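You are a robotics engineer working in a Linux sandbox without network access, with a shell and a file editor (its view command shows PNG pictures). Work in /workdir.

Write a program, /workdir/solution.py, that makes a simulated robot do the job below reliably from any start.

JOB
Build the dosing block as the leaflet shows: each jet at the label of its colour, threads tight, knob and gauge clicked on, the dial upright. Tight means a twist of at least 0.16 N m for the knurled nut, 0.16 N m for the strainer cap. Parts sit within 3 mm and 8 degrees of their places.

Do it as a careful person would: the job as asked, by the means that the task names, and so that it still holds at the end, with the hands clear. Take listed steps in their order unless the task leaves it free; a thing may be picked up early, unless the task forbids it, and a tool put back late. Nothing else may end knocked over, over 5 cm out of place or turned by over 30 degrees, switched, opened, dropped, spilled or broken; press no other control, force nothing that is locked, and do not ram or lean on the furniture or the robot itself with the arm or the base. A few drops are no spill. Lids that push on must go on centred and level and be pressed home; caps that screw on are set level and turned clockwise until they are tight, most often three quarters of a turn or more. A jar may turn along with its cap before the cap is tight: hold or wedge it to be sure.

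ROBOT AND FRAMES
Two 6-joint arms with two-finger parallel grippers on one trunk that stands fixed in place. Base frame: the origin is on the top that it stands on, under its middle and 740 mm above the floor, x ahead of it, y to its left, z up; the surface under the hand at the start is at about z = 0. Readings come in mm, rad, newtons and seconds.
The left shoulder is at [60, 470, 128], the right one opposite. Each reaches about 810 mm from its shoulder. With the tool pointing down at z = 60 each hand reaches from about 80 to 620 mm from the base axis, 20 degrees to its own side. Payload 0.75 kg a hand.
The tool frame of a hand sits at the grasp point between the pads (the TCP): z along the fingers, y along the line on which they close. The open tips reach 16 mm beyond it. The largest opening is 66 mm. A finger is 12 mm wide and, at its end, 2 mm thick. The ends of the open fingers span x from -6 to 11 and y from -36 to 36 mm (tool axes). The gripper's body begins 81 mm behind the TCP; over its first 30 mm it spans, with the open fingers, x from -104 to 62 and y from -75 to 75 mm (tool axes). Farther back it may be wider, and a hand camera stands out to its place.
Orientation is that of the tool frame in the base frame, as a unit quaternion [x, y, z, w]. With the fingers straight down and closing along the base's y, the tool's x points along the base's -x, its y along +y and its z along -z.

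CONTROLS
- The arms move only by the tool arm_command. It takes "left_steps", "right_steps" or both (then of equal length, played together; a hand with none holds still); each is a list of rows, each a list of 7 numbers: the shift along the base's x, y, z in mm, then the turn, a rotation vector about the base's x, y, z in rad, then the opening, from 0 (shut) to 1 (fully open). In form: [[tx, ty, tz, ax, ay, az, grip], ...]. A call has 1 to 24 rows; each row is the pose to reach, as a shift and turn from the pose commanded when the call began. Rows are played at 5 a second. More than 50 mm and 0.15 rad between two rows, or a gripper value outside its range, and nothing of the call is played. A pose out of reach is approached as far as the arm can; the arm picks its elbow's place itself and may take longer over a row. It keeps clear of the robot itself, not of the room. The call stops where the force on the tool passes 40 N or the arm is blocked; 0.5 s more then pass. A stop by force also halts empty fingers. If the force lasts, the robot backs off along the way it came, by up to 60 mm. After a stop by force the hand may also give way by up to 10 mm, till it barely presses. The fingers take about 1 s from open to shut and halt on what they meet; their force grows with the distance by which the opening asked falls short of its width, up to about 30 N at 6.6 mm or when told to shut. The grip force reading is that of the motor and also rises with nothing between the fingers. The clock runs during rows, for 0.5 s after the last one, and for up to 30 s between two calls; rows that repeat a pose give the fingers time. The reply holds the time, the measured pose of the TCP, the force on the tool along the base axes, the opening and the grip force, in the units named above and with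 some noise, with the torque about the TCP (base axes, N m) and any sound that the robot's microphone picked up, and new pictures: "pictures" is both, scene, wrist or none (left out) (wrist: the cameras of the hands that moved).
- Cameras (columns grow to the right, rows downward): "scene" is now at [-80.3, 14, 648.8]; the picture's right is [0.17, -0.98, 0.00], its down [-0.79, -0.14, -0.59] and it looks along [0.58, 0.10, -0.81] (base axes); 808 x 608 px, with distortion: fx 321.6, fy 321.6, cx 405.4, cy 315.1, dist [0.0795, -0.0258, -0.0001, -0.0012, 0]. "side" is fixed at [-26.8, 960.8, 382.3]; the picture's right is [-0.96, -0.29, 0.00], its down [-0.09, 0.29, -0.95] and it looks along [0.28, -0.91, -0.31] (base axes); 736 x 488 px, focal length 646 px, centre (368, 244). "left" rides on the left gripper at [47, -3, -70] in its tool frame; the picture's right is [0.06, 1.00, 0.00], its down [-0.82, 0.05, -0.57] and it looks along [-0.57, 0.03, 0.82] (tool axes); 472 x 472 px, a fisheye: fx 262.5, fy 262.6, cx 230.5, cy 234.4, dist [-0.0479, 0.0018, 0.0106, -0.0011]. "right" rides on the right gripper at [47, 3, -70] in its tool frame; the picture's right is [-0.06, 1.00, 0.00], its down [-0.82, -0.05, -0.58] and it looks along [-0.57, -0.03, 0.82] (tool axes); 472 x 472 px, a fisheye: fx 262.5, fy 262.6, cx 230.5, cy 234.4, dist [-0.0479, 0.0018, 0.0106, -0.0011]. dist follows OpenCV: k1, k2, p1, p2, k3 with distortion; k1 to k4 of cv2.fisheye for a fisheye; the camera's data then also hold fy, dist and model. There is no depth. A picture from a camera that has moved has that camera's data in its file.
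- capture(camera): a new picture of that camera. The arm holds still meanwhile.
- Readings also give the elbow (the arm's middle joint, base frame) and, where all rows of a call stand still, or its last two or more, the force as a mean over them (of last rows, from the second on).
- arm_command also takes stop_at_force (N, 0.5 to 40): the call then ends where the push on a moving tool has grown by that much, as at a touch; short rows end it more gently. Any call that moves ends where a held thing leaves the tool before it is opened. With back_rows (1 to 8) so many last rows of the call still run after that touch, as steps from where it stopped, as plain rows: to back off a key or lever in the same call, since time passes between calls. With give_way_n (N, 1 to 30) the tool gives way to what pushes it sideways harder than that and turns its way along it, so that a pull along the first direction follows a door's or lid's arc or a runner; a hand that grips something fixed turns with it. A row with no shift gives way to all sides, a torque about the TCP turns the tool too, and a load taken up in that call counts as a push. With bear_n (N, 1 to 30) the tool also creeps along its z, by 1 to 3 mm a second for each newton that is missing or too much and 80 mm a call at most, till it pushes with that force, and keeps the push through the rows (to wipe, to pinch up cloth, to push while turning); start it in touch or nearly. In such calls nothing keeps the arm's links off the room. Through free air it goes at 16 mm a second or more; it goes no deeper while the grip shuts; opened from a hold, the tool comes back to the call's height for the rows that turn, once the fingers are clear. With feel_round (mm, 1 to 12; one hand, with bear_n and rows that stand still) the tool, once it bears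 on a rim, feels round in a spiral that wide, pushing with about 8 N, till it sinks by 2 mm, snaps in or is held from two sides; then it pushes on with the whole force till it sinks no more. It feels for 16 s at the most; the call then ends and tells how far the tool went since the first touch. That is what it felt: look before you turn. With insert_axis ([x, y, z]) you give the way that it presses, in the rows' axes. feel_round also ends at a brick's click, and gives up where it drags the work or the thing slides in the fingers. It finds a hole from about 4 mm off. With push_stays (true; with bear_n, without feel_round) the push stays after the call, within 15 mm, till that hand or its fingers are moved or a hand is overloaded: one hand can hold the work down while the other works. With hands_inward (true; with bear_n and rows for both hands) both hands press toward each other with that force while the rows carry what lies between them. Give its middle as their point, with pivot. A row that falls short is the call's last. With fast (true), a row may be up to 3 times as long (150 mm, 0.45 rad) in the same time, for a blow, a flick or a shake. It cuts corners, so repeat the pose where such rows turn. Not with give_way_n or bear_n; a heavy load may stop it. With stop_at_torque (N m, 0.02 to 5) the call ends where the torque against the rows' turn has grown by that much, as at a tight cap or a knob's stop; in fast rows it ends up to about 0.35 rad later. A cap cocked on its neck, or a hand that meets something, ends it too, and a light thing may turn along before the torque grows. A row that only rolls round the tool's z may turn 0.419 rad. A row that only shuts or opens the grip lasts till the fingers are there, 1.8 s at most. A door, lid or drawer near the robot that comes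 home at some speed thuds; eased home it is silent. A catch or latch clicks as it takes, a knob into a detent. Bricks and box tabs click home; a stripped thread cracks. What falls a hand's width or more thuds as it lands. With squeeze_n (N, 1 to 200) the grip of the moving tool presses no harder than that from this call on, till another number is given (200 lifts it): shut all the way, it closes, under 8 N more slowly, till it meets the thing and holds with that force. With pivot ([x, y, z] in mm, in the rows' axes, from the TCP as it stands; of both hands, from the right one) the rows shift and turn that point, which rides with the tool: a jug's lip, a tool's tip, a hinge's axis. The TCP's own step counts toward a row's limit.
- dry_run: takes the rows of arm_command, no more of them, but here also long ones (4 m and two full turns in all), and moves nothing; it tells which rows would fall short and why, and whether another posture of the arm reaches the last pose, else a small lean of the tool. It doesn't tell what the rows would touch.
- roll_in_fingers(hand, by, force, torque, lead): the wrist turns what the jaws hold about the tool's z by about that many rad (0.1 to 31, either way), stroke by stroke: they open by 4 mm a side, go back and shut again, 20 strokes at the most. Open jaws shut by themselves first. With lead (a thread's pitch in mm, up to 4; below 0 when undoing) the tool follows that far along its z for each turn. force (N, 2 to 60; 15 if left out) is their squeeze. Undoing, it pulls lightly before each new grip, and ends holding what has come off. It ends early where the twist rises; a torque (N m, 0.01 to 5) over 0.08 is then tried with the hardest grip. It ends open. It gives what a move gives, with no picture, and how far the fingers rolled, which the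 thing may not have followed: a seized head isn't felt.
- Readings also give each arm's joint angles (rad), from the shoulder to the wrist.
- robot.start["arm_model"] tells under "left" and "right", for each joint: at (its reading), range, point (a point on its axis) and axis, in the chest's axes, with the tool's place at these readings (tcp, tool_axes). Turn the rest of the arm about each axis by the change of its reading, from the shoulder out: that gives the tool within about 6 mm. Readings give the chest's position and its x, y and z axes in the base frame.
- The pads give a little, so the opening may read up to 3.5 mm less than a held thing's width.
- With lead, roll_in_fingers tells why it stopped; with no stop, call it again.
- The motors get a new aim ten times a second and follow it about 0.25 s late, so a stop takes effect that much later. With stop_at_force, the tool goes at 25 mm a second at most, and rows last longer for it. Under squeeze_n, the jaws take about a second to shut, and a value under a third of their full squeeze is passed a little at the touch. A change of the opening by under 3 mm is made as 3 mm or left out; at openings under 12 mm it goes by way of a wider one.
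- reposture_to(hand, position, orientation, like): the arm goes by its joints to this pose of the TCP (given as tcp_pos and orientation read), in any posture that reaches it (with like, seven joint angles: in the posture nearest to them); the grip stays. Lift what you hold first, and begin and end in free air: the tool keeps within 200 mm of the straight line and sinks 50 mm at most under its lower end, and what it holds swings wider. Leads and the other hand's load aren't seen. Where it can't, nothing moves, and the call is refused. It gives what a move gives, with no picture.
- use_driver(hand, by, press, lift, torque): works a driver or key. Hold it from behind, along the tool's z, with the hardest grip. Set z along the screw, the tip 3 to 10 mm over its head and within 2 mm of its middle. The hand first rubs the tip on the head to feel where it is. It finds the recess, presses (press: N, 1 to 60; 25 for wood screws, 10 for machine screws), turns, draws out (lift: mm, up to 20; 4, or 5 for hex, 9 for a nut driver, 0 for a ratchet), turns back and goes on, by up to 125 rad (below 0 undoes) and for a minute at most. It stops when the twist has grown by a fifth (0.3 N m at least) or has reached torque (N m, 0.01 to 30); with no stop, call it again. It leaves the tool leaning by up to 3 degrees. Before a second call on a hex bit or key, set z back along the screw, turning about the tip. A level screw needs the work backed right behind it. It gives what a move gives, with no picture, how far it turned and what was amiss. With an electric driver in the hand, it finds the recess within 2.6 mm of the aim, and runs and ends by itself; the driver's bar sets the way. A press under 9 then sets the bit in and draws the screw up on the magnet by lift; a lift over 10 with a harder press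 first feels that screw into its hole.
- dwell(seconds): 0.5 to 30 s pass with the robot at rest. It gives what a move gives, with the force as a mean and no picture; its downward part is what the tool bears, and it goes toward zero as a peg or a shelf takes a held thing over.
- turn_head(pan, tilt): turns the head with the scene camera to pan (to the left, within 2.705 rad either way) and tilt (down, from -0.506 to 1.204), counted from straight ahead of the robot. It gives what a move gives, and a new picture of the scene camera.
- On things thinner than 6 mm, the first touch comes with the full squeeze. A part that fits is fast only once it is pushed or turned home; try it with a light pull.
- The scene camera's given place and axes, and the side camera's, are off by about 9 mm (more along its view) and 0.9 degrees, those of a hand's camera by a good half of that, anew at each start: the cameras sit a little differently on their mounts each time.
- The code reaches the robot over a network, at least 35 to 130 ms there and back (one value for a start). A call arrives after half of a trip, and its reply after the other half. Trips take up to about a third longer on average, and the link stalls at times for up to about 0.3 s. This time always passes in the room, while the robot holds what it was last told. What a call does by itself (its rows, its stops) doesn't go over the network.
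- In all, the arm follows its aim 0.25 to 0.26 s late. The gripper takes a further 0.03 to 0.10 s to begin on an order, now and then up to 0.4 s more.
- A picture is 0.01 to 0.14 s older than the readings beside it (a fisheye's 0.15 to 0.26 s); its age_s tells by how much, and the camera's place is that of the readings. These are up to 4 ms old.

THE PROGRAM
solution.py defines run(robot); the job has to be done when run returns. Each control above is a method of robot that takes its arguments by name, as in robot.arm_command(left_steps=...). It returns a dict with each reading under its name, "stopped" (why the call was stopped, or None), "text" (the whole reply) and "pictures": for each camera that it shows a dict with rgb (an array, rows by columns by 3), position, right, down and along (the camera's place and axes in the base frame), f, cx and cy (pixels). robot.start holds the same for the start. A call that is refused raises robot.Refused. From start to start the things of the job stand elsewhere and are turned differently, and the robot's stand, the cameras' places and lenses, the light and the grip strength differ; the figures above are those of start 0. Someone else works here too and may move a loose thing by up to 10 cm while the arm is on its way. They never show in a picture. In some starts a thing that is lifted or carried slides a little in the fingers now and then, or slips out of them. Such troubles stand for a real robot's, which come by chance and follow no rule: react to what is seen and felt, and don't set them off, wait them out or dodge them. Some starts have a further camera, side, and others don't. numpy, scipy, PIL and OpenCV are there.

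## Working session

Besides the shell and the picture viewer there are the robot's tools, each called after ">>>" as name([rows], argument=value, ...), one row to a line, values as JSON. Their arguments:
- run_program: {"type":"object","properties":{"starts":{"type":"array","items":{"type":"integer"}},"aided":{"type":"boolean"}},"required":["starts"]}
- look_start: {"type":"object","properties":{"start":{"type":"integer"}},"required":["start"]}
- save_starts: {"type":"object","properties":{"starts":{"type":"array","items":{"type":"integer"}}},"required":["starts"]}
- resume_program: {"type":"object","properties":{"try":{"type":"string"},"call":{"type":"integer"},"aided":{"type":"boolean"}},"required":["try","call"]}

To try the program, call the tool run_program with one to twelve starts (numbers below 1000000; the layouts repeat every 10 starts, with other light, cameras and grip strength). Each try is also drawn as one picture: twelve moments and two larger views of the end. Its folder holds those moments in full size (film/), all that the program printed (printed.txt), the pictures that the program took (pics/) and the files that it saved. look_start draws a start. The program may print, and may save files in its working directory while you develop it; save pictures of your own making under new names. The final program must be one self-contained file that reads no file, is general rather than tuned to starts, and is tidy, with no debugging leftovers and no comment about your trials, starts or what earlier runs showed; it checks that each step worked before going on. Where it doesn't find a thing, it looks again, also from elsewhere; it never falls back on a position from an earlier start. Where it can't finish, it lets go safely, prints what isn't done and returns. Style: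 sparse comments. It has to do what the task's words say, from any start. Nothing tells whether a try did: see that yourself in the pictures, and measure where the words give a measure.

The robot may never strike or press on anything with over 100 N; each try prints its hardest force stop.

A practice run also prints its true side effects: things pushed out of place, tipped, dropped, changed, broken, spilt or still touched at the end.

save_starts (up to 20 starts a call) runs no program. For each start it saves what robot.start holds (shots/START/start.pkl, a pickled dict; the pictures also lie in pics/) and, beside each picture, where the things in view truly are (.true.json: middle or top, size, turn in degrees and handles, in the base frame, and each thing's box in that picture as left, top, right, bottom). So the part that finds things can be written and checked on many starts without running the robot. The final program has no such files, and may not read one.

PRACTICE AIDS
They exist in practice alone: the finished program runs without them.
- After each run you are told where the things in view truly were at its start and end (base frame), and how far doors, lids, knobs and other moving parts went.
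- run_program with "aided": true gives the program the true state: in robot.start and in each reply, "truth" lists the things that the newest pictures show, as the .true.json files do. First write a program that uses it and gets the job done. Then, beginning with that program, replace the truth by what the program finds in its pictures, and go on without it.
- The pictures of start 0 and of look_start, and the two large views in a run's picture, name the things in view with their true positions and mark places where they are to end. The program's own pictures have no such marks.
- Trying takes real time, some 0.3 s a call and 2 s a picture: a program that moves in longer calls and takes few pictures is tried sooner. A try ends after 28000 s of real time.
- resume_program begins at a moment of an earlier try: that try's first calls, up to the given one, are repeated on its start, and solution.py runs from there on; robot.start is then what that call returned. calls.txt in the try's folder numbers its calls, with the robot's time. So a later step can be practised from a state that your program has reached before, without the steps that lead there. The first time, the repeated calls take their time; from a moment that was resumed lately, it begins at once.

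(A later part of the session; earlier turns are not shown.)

View /workdir/pics/scenes0.png

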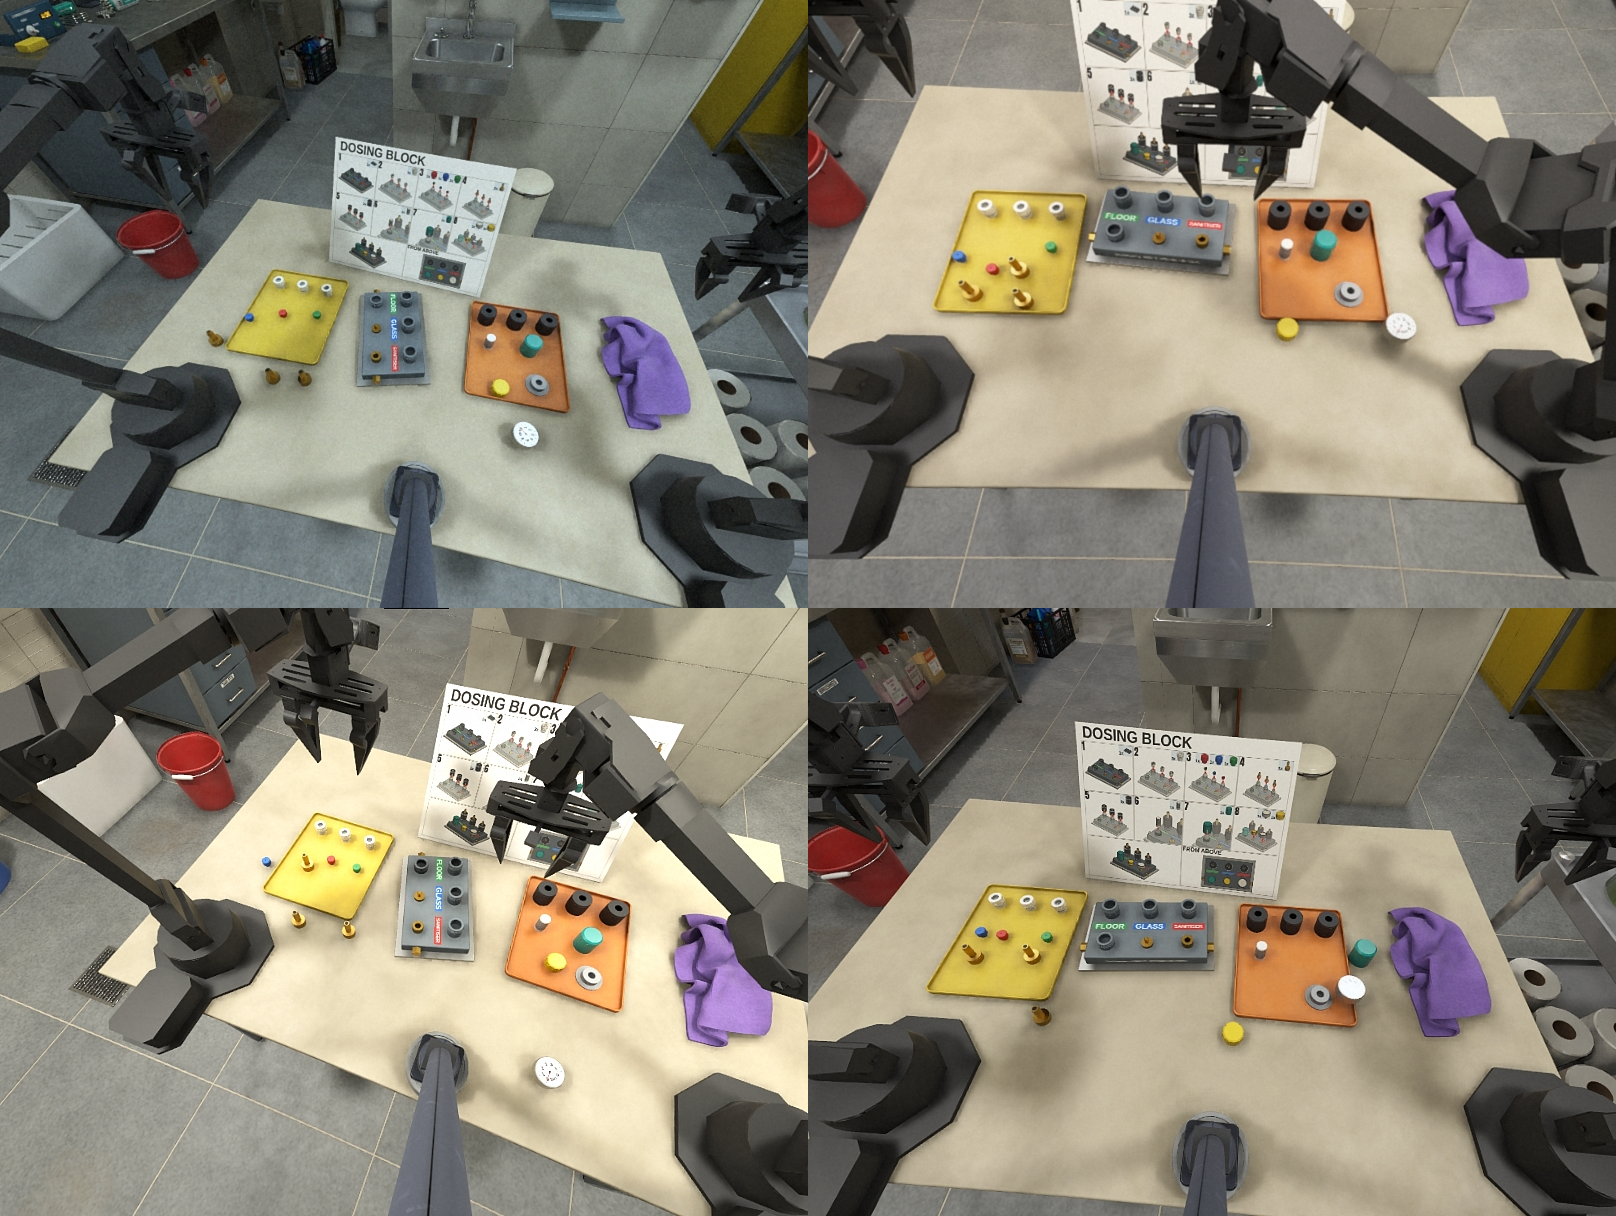

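View /workdir/pics/scenes1.png

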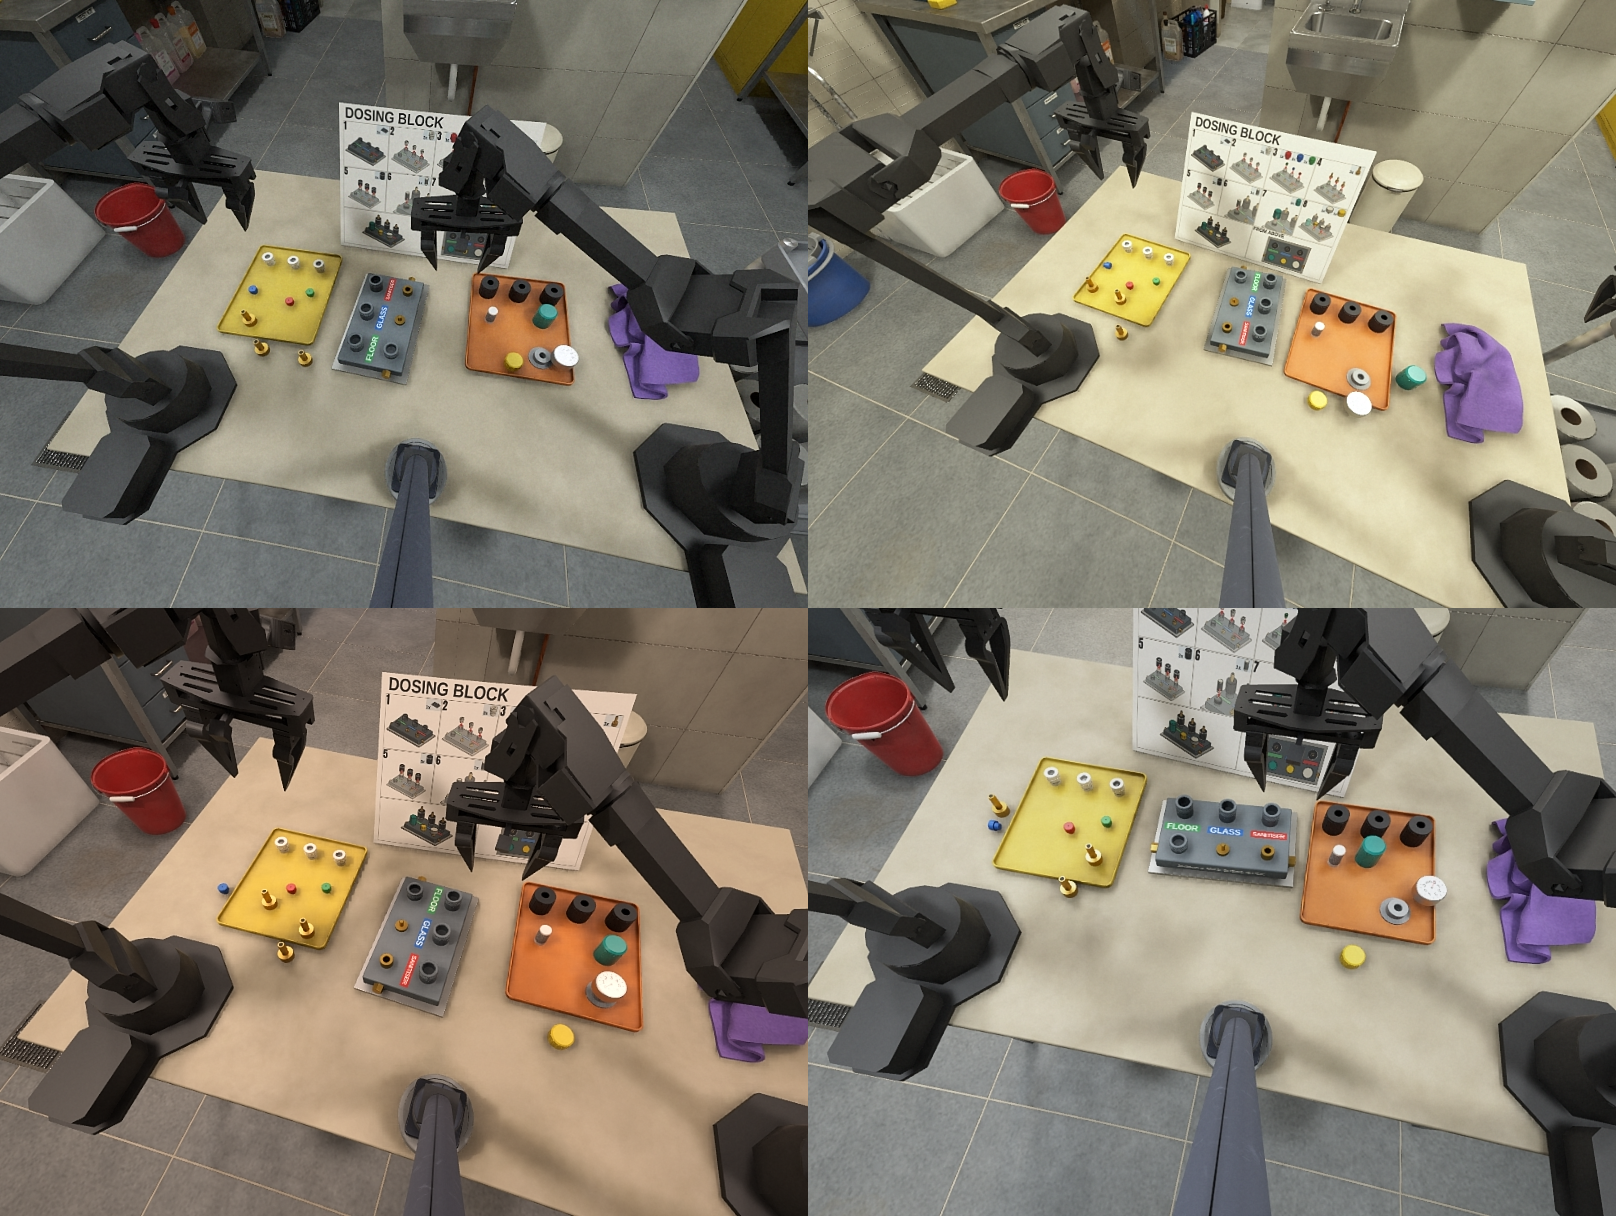

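View /workdir/pics/scenes2.png

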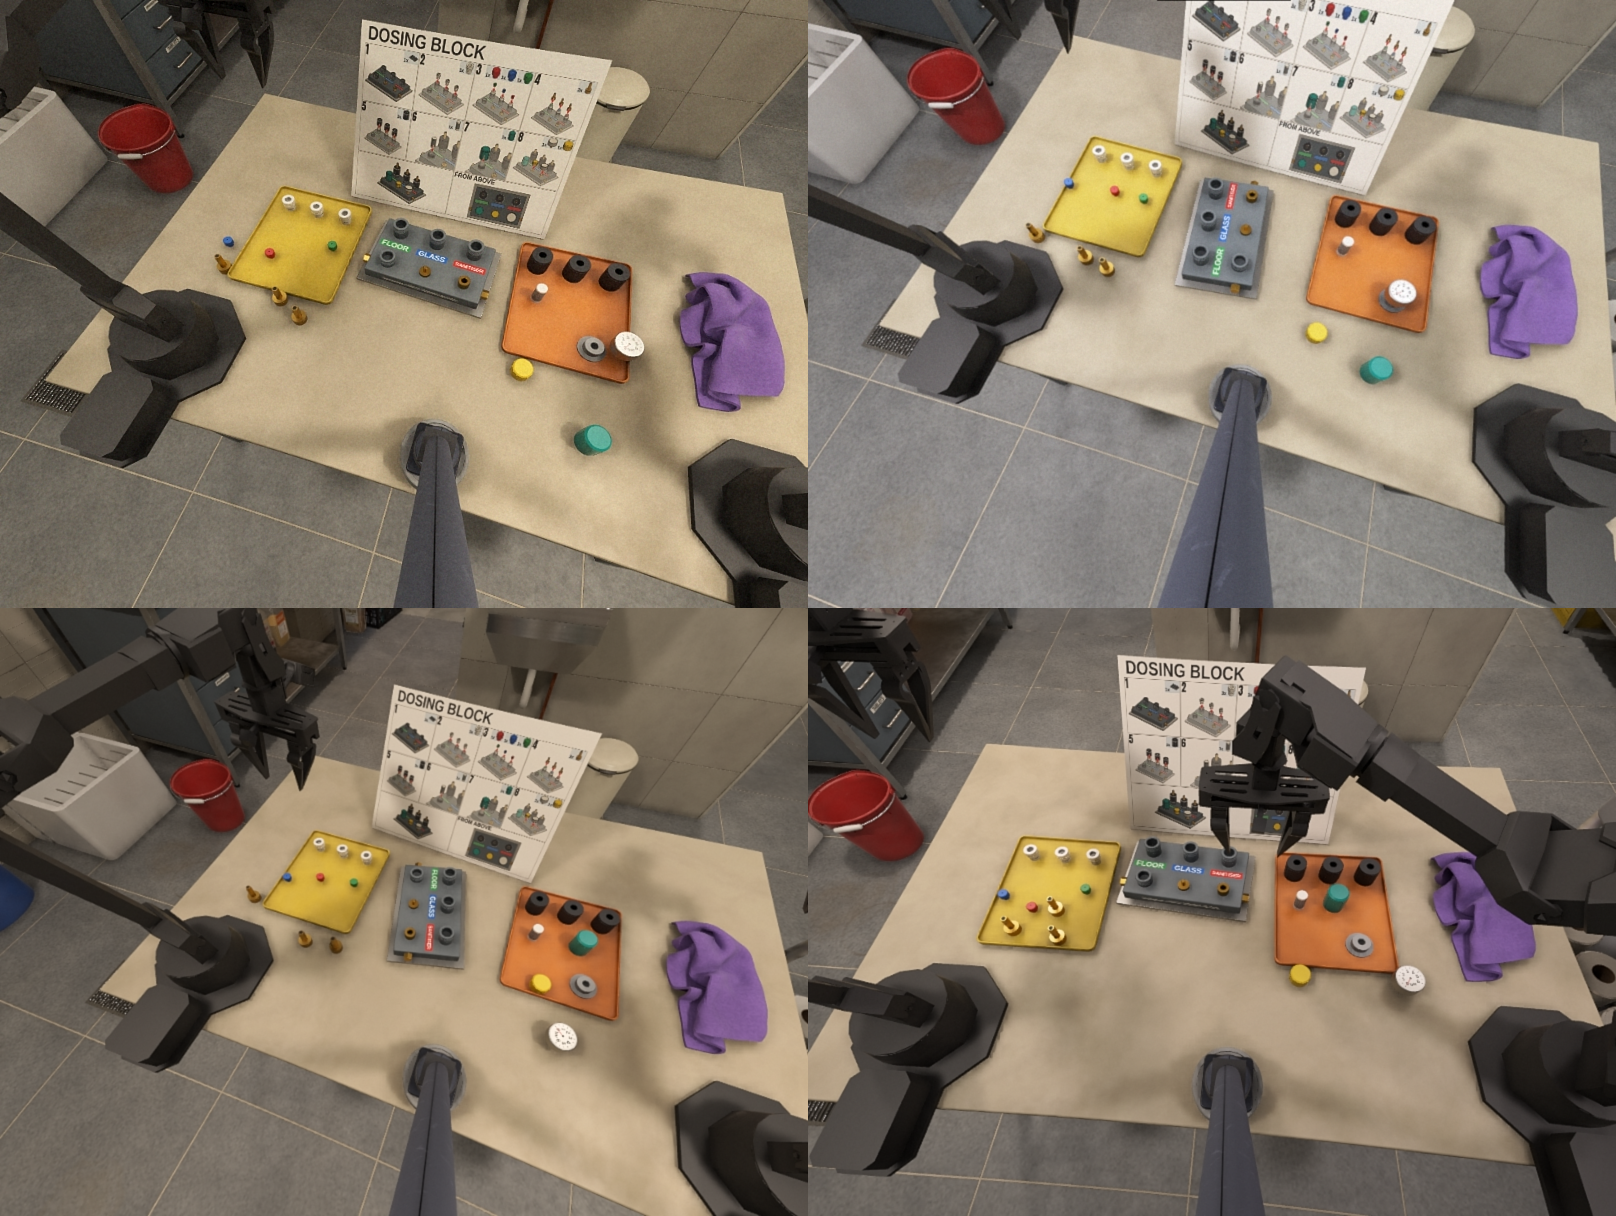

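```bash
mkdir -p /workdir/dev && cd /workdir/dev && cat > cam.py <<'EOF'
import numpy as np, cv2, json, pickle
from PIL import Image
def load(path):
    d=json.load(open(path.replace('.png','.json')))
    d['rgb']=np.array(Image.open(path).convert('RGB'))
    return d
def Rof(c): return np.array([c['right'],c['down'],c['along']],float)
def proj(c,P):
    P=np.atleast_2d(np.array(P,float)); X=(P-np.array(c['position']))@Rof(c).T
    k=c.get('dist',[0]*5); m=c.get('model')
    if m=='fisheye':
        r=np.hypot(X[:,0],X[:,1]); th=np.arctan2(r,X[:,2]); t2=th*th
        td=th*(1+t2*(k[0]+t2*(k[1]+t2*(k[2]+t2*k[3])))); s=td/np.maximum(r,1e-9)
        x,y=X[:,0]*s,X[:,1]*s
    else:
        x,y=X[:,0]/X[:,2],X[:,1]/X[:,2]; r2=x*x+y*y
        g=1+r2*(k[0]+r2*(k[1]+r2*k[4]))
        x,y=x*g+2*k[2]*x*y+k[3]*(r2+2*x*x), y*g+k[2]*(r2+2*y*y)+2*k[3]*x*y
    return np.c_[c['f']*x+c['cx'],c.get('fy',c['f'])*y+c['cy']]
def ray(c,uv):
    uv=np.atleast_2d(np.array(uv,float)); x=(uv[:,0]-c['cx'])/c['f']; y=(uv[:,1]-c['cy'])/c.get('fy',c['f'])
    k=c.get('dist',[0]*5)
    if c.get('model')=='fisheye':
        td=np.hypot(x,y); th=td.copy()
        for _ in range(10):
            t2=th*th; th=td/(1+t2*(k[0]+t2*(k[1]+t2*(k[2]+t2*k[3]))))
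        s=np.sin(th)/np.maximum(td,1e-9); D=np.c_[x*s,y*s,np.cos(th)]
    else:
        p=cv2.undistortPoints(np.c_[x,y].reshape(-1,1,2),np.eye(3),np.array(k,float)).reshape(-1,2)
        D=np.c_[p,np.ones(len(p))]; D/=np.linalg.norm(D,axis=1)[:,None]
    return D@Rof(c)
def onplane(c,uv,z):
    D=ray(c,uv); p=np.array(c['position']); return p+D*((z-p[2])/D[:,2])[:,None]
def tri(obs):
    A=np.zeros((3,3)); b=np.zeros(3)
    for c,uv in obs:
        d=ray(c,uv)[0]; M=np.eye(3)-np.outer(d,d); A+=M; b+=M@np.array(c['position'])
    return np.linalg.solve(A,b)
def sheet(ims,path,cols=3,scale=1.0):
    ims=[np.array(Image.open(i).convert('RGB')) if isinstance(i,str) else i for i in ims]
    if scale!=1: ims=[cv2.resize(i,None,fx=scale,fy=scale,interpolation=cv2.INTER_CUBIC if scale>1 else cv2.INTER_AREA) for i in ims]
    h=max(i.shape[0] for i in ims); w=max(i.shape[1] for i in ims); rows=(len(ims)+cols-1)//cols
    W=np.zeros((h*rows,w*cols,3),np.uint8)
    for n,i in enumerate(ims):
        if i.ndim==2: i=np.dstack([i]*3)
        W[n//cols*h:n//cols*h+i.shape[0],n%cols*w:n%cols*w+i.shape[1]]=i
    Image.fromarray(W).save(path)
EOF
python3 -c "
from cam import *
s=load('../shots/0/pics/000_scene.png'); d=load('../shots/0/pics/000_side.png')
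print(onplane(s,[[330,262],[483,296]],5))
print(tri([(s,[516,168]),(d,[165,105])]), tri([(s,[330,262]),(d,[125,322])]))
print(onplane(s,[[336,138],[516,168]],220))
sheet([s['rgb'][120:310,310:540]],'../pics/t.png',1,5)
"; ls ../shots/0/pics ../runs/*
```

```text
[[529.49585947 335.63307209   5.        ]
 [479.35278097 -91.1843277    5.        ]]
[ 686.2270665  -109.86169783  247.78274645] [498.6916149  320.02532171  32.54802108]
[[ 773.23043615  351.39556535  220.        ]
 [ 707.87569755 -118.12638968  220.        ]]
../runs/002_start1:
pics

../shots/0/pics:
000_left.json
000_left.png
000_left.true.json
000_right.json
000_right.png
000_right.true.json
000_scene.json
000_scene.png
000_scene.true.json
000_side.json
000_side.png
000_side.true.json
```

View /workdir/shots/0/pics/000_side.png

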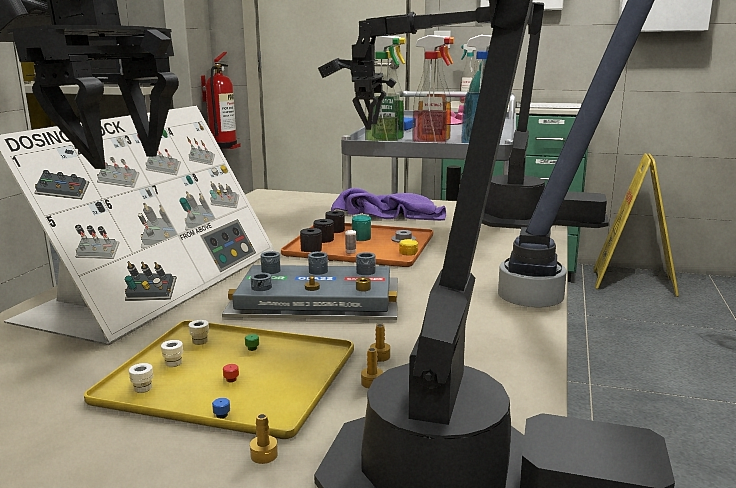

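```bash
cd /workdir && cat > solution.py <<'EOF'
import numpy as np, pickle
from scipy.spatial.transform import Rotation as Ro
DOWN=np.diag([-1.,1,-1])
def Rz(a): return Ro.from_rotvec([0,0,a]).as_matrix()
def Ry(a): return Ro.from_rotvec([0,a,0]).as_matrix()
class Arm:
    def __init__(s,robot,h):
        s.r=robot; s.h=h; s.last=robot.start
        s.p=np.array(robot.start[h+'_tcp_pos'],float); s.R=Ro.from_quat(robot.start[h+'_orientation']).as_matrix(); s.g=1.
    def go(s,p,R=None,pic='none',hold=1,**k):
        p=np.array(p,float); R=s.R if R is None else R
        d=p-s.p; w=Ro.from_matrix(R@s.R.T).as_rotvec()
        n=int(max(1,np.ceil(np.linalg.norm(d)/35),np.ceil(np.linalg.norm(w)/0.14)))
        rows=[[*(d*i/n),*(w*i/n),s.g] for i in range(1,n+1)]; rows+=rows[-1:]*hold
        rows=[[float(x) for x in r] for r in rows[:24]]
        r=s.r.arm_command(**{s.h+'_steps':rows},pictures=pic,**k); s.p=p; s.R=R; s.last=r
        e=np.array(r[s.h+'_tcp_pos'])-p
        er=Ro.from_matrix(Ro.from_quat(r[s.h+'_orientation']).as_matrix()@R.T).as_rotvec()
        print(s.h,np.round(p),'err',np.round(e,1),np.round(np.degrees(er),2),r[s.h+'_ft_force'],r['stopped'])
        return r
def run(robot):
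    L=Arm(robot,'left'); R=Arm(robot,'right')
    print([m for m in dir(robot) if not m.startswith('_')])
    T=Ry(-0.28)@DOWN
    n=np.array([-0.78,0,0.63])
    for A,ys in ((L,(265,160)),(R,(-45,55))):
        for y in ys:
            for c in ([650,y,195],[590,y,125],[530,y,55]):
                A.go(np.array(c)+n*85,T,'wrist',3)
        A.go([400,A.p[1],260],DOWN)
        A.go([350,400 if A is L else -300,260],DOWN)
    print(R.last['text'])
    for p in ([300,106,200],[380,106,130],[310,106,130],[240,106,130]):
        L.go(p,DOWN,'wrist',3)
    L.go([300,300,200])
    for p in ([390,355,80],[315,372,70],[170,300,90]):
        L.go(p,DOWN,'wrist',3)
    for p in ([380,-175,100],[320,-160,100],[220,-200,110],[130,-200,120]):
        R.go(p,DOWN,'wrist',3)
    R.go([150,-200,250])
EOF
```

```text
(no output)
```

>>> run_program(starts=[0], aided=true)

```text
start 0: the program ran to its end; ended at 58 s after 29 calls; force stops 0; side effects: none; picture: runs/003_start0/film.png
truly, at the start (base frame, mm): dosing block middle [315.0, 106.0, 30.0], turned -166.0 degrees; check valve middle [405.0, 417.0, 17.0], turned -90.0 degrees; green jet middle [330.0, 293.0, 13.0], turned -90.0 degrees; hose tail middle [223.0, 487.0, 22.0], turned 121.0 degrees; check valve middle [405.0, 355.0, 17.0], turned -90.0 degrees; blue jet middle [292.0, 442.0, 13.0], turned 66.0 degrees; hose tail middle [161.0, 328.0, 22.0], turned 124.0 degrees; check valve middle [405.0, 293.0, 17.0], turned -90.0 degrees; red jet middle [318.0, 372.0, 13.0], turned 178.0 degrees; hose tail middle [170.0, 262.0, 22.0], turned 39.0 degrees; mesh strainer middle [330.0, -115.0, 24.0], turned -90.0 degrees; knurled nut middle [405.0, -107.0, 23.0], turned -90.0 degrees; knurled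 nut middle [405.0, -175.0, 23.0], turned -90.0 degrees; knurled nut middle [405.0, -243.0, 23.0], turned -90.0 degrees; strainer cap middle [337.0, -205.0, 26.0], turned -4.0 degrees; flow knob middle [227.0, -142.0, 15.0], turned 34.0 degrees
truly, at the end (base frame, mm): dosing block middle [315.0, 106.0, 30.0], turned -166.0 degrees; check valve middle [405.0, 417.0, 17.0], turned -90.0 degrees; green jet middle [330.0, 293.0, 13.0], turned -90.0 degrees; hose tail middle [223.0, 487.0, 22.0], turned 121.0 degrees; check valve middle [405.0, 355.0, 17.0], turned -90.0 degrees; blue jet middle [292.0, 442.0, 13.0], turned 66.0 degrees; hose tail middle [161.0, 328.0, 22.0], turned 124.0 degrees; check valve middle [405.0, 293.0, 17.0], turned -90.0 degrees; red jet middle [318.0, 372.0, 13.0], turned 178.0 degrees; hose tail middle [170.0, 262.0, 22.0], turned 39.0 degrees; mesh strainer middle [330.0, -115.0, 24.0], turned -90.0 degrees; knurled nut middle [405.0, -107.0, 23.0], turned -90.0 degrees; knurled nut middle [405.0, -175.0, 23.0], turned -90.0 degrees; knurled nut middle [405.0, -243.0, 23.0], turned -90.0 degrees; strainer cap middle [337.0, -205.0, 26.0], turned -4.0 degrees; flow knob middle [227.0, -142.0, 15.0], turned 34.0 degrees
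 -125.1  -24.1] [-1.36  5.6  -0.19] [9.1, 8.7, -0.2] None
right [584.  55. 249.] err [ -87.9 -149.6  -54.6] [-0.5   4.56  0.28] [-2.5, -2.6, 0.6] None
right [524.  55. 179.] err [ -88.8 -149.6  -64.9] [-1.54  5.49  0.25] [10.7, 12.9, 1.0] None
right [464.  55. 109.] err [ -88.8 -152.   -60.8] [-1.64  5.13  0.12] [7.7, 11.0, -2.8] None
right [400.  55. 260.] err [ -84.3 -153.4  -65.3] [-1.83  5.04 -0.34] [-0.2, -0.1, -5.4] None
right [ 350. -300.  260.] err [ -83.3 -147.5  -49. ] [0.23 4.36 0.  ] [6.8, 0.4, 2.4] None
time_s: 33.3
left_tcp_pos: [327.8, 417.9, 233.4]
left_orientation: [-0.002, 1.0, 0.0, -0.002]
left_ft_force: [3.5, -0.2, -0.3]
left_wrist_torque: [0.03, -0.08, 0.02]
left_opening: 66.0
left_grip_force: 0.1
left_joint angles: [0.192, -0.283, 0.0, 1.852, 0.0, 1.576, 0.194]
left_elbow: [34.1, 474.9, 433.1]
right_tcp_pos: [266.7, -447.5, 211.0]
right_orientation: [0.0, 0.999, 0.002, -0.038]
right_ft_force: [6.8, 0.4, 2.4]
right_wrist_torque: [0.11, -0.23, -0.02]
right_opening: 66.0
right_grip_force: 0.1
right_joint angles: [0.098, -0.45, 0.0, 2.066, 0.01, 1.599, 0.098]
right_elbow: [-17.0, -478.0, 424.1]
right joints allow a turn about the tool's z of: [2.967, -3.142]
chest position: [-0.1, -0.1, 128.1]
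chest axes: [[1.0, 0.0, 0.0], [0.0, 1.0, 0.0], [0.0, 0.0, 1.0]]
head pan, tilt: [0.175, 0.939]
left [300. 106. 200.] err [-23.4  20.5 -25.6] [ 0.69 -0.23 -0.11] [-4.5, 6.1, -3.1] None
left [380. 106. 130.] err [-23.8  20.7 -26.3] [0.92 0.   0.34] [-5.2, 7.2, -0.7] None
left [310. 106. 130.] err [-23.1  19.9 -32.7] [1.49 0.34 0.  ] [4.5, -8.8, -0.4] None
left [240. 106. 130.] err [-22.5  19.4 -32.9] [ 1.38 -0.11  0.  ] [3.7, -7.8, -0.2] None
left [300. 300. 200.] err [-19.9  16.6 -25.4] [ 0.57 -0.23  0.11] [5.4, -4.5, 0.1] None
left [390. 355.  80.] err [-27.   20.4 -23.4] [0.34 0.11 0.  ] [-5.6, 2.1, 1.3] None
left [315. 372.  70.] err [-22.3  19.9 -24.2] [0.34 0.23 0.  ] [7.5, -1.5, -1.0] None
left [170. 300.  90.] err [-22.1  18.6 -20.1] [ 0.34 -0.46  0.11] [4.1, -5.1, -0.4] None
right [ 380. -175.  100.] err [ -86.6 -151.7  -46.6] [-0.23  4.13  0.11] [-0.7, -0.7, 3.0] None
right [ 320. -160.  100.] err [ -86.6 -151.4  -50.2] [-0.69  4.47  0.  ] [7.1, 4.5, -1.4] None
right [ 220. -200.  110.] err [ -58.6 -140.1  -52. ] [-0.34  3.9   0.11] [5.8, 5.5, -2.2] None
right [ 130. -200.  120.] err [  31.3 -140.2  -62.1] [-0.34  3.9   0.11] [4.7, 5.5, -2.8] None
right [ 150. -200.  250.] err [  30.2 -142.   -67.7] [-0.69  4.7   0.  ] [0.1, 0.4, -4.4] None
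```

```bash
cd /workdir; ls runs/003_start0 runs/003_start0/pics runs/003_start0/film; head -20 runs/003_start0/printed.txt; head -12 runs/003_start0/calls.txt | cut -c1-400
```

```text
runs/003_start0:
calls.txt
film
film.png
pics
printed.txt
solution.py

runs/003_start0/film:
00_0s.png
01_7s.png
02_12s.png
03_19s.png
04_25s.png
05_30s.png
06_30s.png
07_36s.png
08_41s.png
09_48s.png
10_54s.png
11_58s.png

runs/003_start0/pics:
000_left.json
000_left.png
000_right.json
000_right.png
000_scene.json
000_scene.png
000_side.json
000_side.png
001_left.json
001_left.png
002_left.json
002_left.png
003_left.json
003_left.png
005_left.json
005_left.png
006_left.json
006_left.png
007_left.json
007_left.png
011_right.json
011_right.png
013_right.json
013_right.png
014_right.json
014_right.png
015_right.json
015_right.png
017_right.json
017_right.png
018_right.json
018_right.png
022_left.json
022_left.png
024_left.json
024_left.png
025_left.json
025_left.png
026_left.json
026_left.png
029_left.json
029_left.png
030_left.json
030_left.png
032_left.json
032_left.png
033_right.json
033_right.png
034_right.json
034_right.png
036_right.json
036_right.png
037_right.json
037_right.png
['Refused', 'start']
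left [584. 265. 249.] err [-0.6  0.3 -7.1] [0.44 0.64 0.18] [-12.8, 5.7, -5.2] None
left [524. 265. 179.] err [ -1.2  -0.1 -13.5] [ 0.83  1.11 -0.11] [11.7, -6.7, 1.3] None
left [464. 265. 109.] err [-2.2  1.7 -9.8] [0.92 0.87 0.01] [8.8, -5.1, -0.1] None
left [584. 160. 249.] err [-20.9  19.6 -27. ] [ 0.34 -0.17  0.05] [-7.2, 4.5, -0.8] None
left [524. 160. 179.] err [-22.7  20.6 -39.2] [ 1.28  0.98 -0.05] [11.5, -8.4, 1.6] None
left [464. 160. 109.] err [-23.2  21.3 -34.8] [1.36 0.76 0.19] [9.0, -7.2, -0.8] None
left [400. 160. 260.] err [-21.1  17.9 -36.3] [1.26 0.57 0.11] [0.9, 0.5, -4.1] None
left [350. 400. 260.] err [-20.3  17.5 -25.9] [0.11 0.   0.23] [8.4, -1.8, 3.4] None
right [584. -45. 249.] err [ -55.6 -122.2  -17.1] [-0.47  4.91  0.05] [-3.9, -4.2, -1.6] None
right [524. -45. 179.] err [ -54.9 -123.4  -28.9] [-1.28  5.83  0.05] [11.8, 10.1, 1.4] None
right [464. -45. 109.] err [ -56.4 -125.1  -24.1] [-1.36  5.6  -0.19] [9.1, 8.7, -0.2] None
right [584.  55. 249.] err [ -87.9 -149.6  -54.6] [-0.5   4.56  0.28] [-2.5, -2.6, 0.6] None
right [524.  55. 179.] err [ -88.8 -149.6  -64.9] [-1.54  5.49  0.25] [10.7, 12.9, 1.0] None
right [464.  55. 109.] err [ -88.8 -152.   -60.8] [-1.64  5.13  0.12] [7.7, 11.0, -2.8] None
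right [400.  55. 260.] err [ -84.3 -153.4  -65.3] [-1.83  5.04 -0.34] [-0.2, -0.1, -5.4] None
right [ 350. -300.  260.] err [ -83.3 -147.5  -49. ] [0.23 4.36 0.  ] [6.8, 0.4, 2.4] None
time_s: 33.3
left_tcp_pos: [327.8, 417.9, 233.4]
left_orientation: [-0.002, 1.0, 0.0, -0.002]
1 3.2 s arm_command
2 5.0 s arm_command
3 6.7 s arm_command
4 8.6 s arm_command
5 10.5 s arm_command
6 12.3 s arm_command
7 14.2 s arm_command
8 16.5 s arm_command
9 19.4 s arm_command
10 21.4 s arm_command
11 23.1 s arm_command
12 24.9 s arm_command
```

View /workdir/runs/003_start0/film.png

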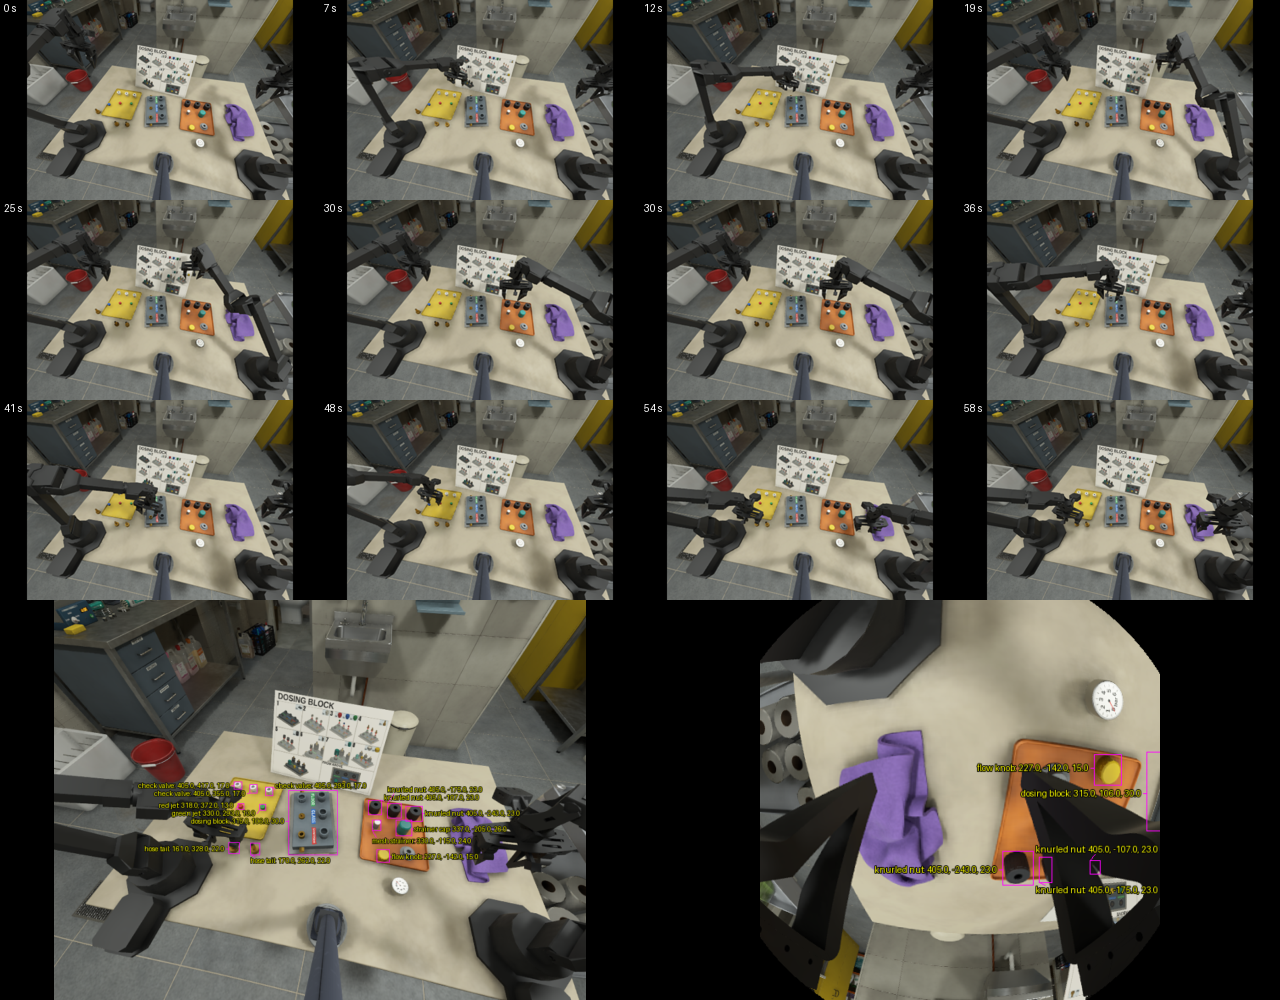

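```bash
cd /workdir/dev; python3 -c "
from cam import *
import glob
def rect(c,f=520,W=900,H=700):
    u,v=np.meshgrid(np.arange(W),np.arange(H))
    X=np.c_[-(u.ravel()-W/2)/f,-(v.ravel()-H/2)/f-0.15,np.ones(W*H)]
    p=proj(c,np.array(c['position'])+X@Rof(c))
    return cv2.remap(c['rgb'],p[:,0].reshape(H,W).astype('f4'),p[:,1].reshape(H,W).astype('f4'),cv2.INTER_CUBIC)
P='../runs/003_start0/pics/'
sheet([rect(load(P+n+'.png')) for n in ['001_left','005_left','002_left','006_left']],'../pics/t.png',2)
sheet([rect(load(P+n+'.png')) for n in ['015_right','017_right','018_right','007_left']],'../pics/t2.png',2)
"
```

```text
(no output)
```

View /workdir/pics/t.png

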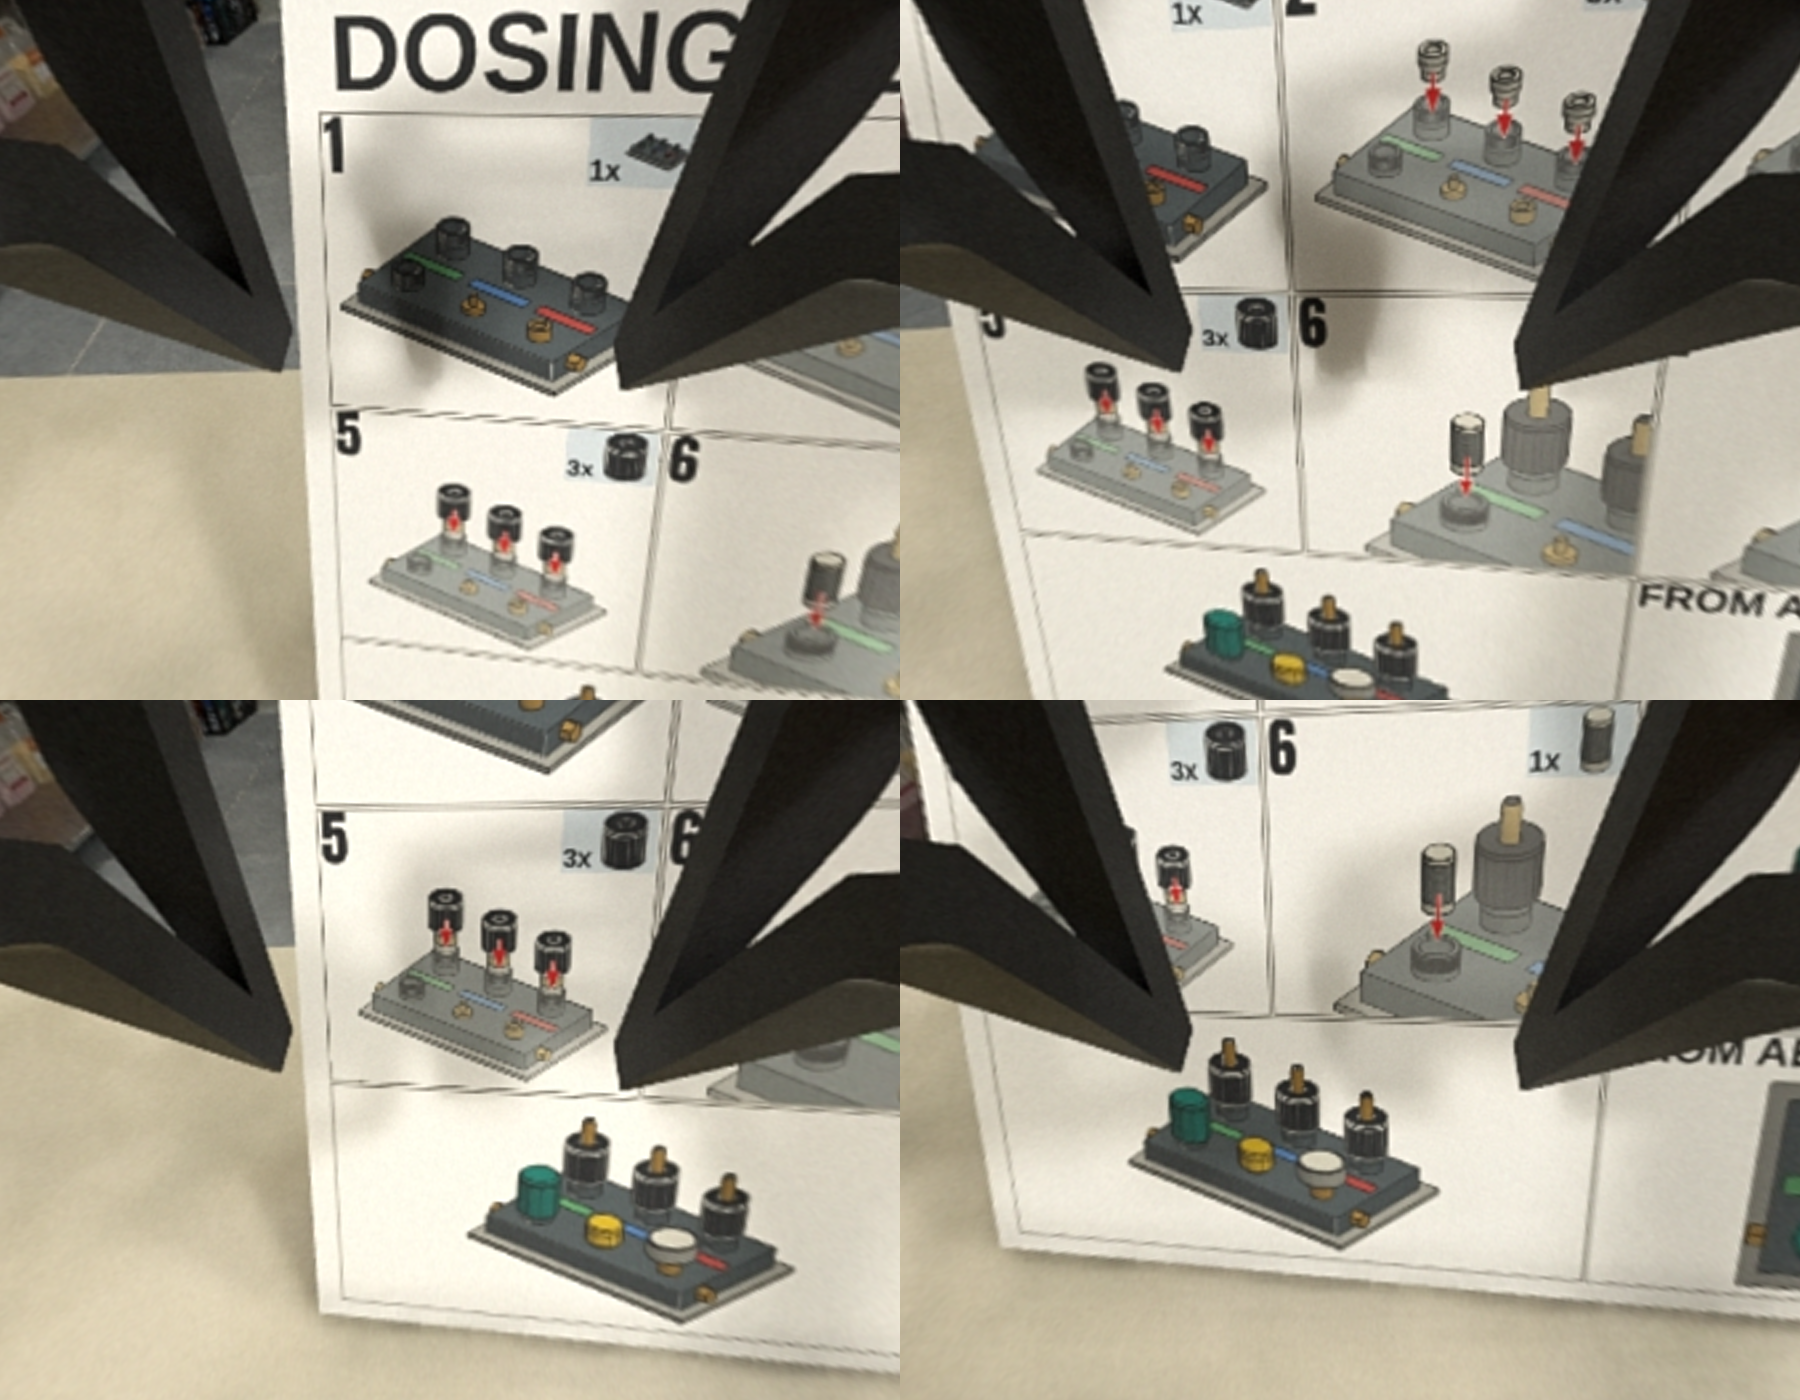

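```bash
cd /workdir && cat > dev/xbase.py <<'EOF'
import numpy as np, pickle
from scipy.spatial.transform import Rotation as Ro
DOWN=np.diag([-1.,1,-1])
def Rz(a): return Ro.from_rotvec([0,0,a]).as_matrix()
def Ry(a): return Ro.from_rotvec([0,a,0]).as_matrix()
def Rx(a): return Ro.from_rotvec([a,0,0]).as_matrix()
LOG=[]
def keep(tag,r,**k):
    LOG.append(dict(r,tag=tag,**k))
def dump():
    pickle.dump(LOG,open('log.pkl','wb'))
class Arm:
    def __init__(s,robot,h):
        s.r=robot; s.h=h; s.last=robot.start
        s.p=np.array(robot.start[h+'_tcp_pos'],float); s.R=Ro.from_quat(robot.start[h+'_orientation']).as_matrix(); s.g=robot.start[h+'_opening']/66
    def rows(s,rows,tag='',pic='none',quiet=False,**k):
        rows=[[float(x) for x in r] for r in rows]
        r=s.r.arm_command(**{s.h+'_steps':rows},pictures=pic,**k); s.last=r
        s.p=s.p+rows[-1][:3]; s.R=Ro.from_rotvec(rows[-1][3:6]).as_matrix()@s.R
        e=np.array(r[s.h+'_tcp_pos'])-s.p
        er=Ro.from_matrix(Ro.from_quat(r[s.h+'_orientation']).as_matrix()@s.R.T).as_rotvec()
        if not quiet: print(s.h[0],tag,np.round(s.p,1),'err',np.round(e,1),np.round(np.degrees(er),2),r[s.h+'_ft_force'],r['stopped'] or '')
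        keep(tag,r,hand=s.h,cp=s.p.copy(),cR=s.R.copy())
        return r
    def go(s,p,R=None,pic='none',hold=1,tag='',**k):
        p=np.array(p,float); R=s.R if R is None else R
        d=p-s.p; w=Ro.from_matrix(R@s.R.T).as_rotvec()
        n=int(max(1,np.ceil(np.linalg.norm(d)/35),np.ceil(np.linalg.norm(w)/0.14)))
        if n+hold>24:
            s.go(s.p+d/2,Ro.from_rotvec(w/2).as_matrix()@s.R); return s.go(p,R,pic,hold,tag,**k)
        rows=[[*(d*i/n),*(w*i/n),s.g] for i in range(1,n+1)]; rows+=rows[-1:]*hold
        return s.rows(rows,tag,pic,**k)
EOF
cat dev/xbase.py > solution.py; cat >> solution.py <<'EOF'
def run(robot):
    keep('start',robot.start)
    L=Arm(robot,'left'); R=Arm(robot,'right')
    T=Rz(-0.5)@Ry(-0.6)@DOWN
    L.go([560,110,240],T,'wrist',3,'leaf')
    L.go([545,30,235],Rz(-0.8)@Ry(-0.8)@DOWN,'wrist',3,'leaf')
    L.go([500,40,170],Rz(-0.6)@Ry(-0.6)@DOWN,'wrist',3,'leaf')
    L.go([450,50,105],Rz(-0.5)@Ry(-0.3)@DOWN,'wrist',3,'leaf')
    L.go([400,106,180],DOWN)
    for yaw in (0,-0.8,-1.6,-2.4,-1.6,0.8,1.6):
        for p in ([315,106,190],[375,120,125],[315,106,125],[250,90,125]):
            L.go(p,Rz(yaw)@DOWN,'wrist',3,'block')
    L.go([315,106,160],Rz(0.8)@DOWN)
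    for yaw in (0,-1.6):
        L.go([315,106,160],Rz(yaw)@Ry(0.6)@DOWN,'wrist',3,'block')
        L.go([315,106,120],Rz(yaw)@Ry(0.6)@DOWN,'wrist',3,'block')
    L.go([315,106,130],DOWN,'wrist',3,'block')
    for ax in range(3):
        for sgn in (1,1,1,1,1,1,-1,-1,-1,-1,-1,-1,-1,-1,-1,1,1,1):
            d=np.zeros(3); d[ax]=sgn*1.5
            L.go(L.p+d,hold=1,tag='step')
    print(robot.dry_run(left_steps=[[200,-200,0,0,0,0,1]])['text'])
    L.go([300,300,200],DOWN)
    for yaw in (0,-1.2):
      for p in ([390,355,70],[318,372,60],[170,300,85]):
        L.go(p,Rz(yaw)@DOWN,'wrist',3,'parts')
    L.go([300,300,200],DOWN)
    for p in ([390,-175,90],[325,-160,90],[220,-190,100],[130,-200,110]):
        R.go(p,DOWN,'wrist',3,'parts')
    R.go([150,-200,250])
    dump()
EOF
```

```text
(no output)
```

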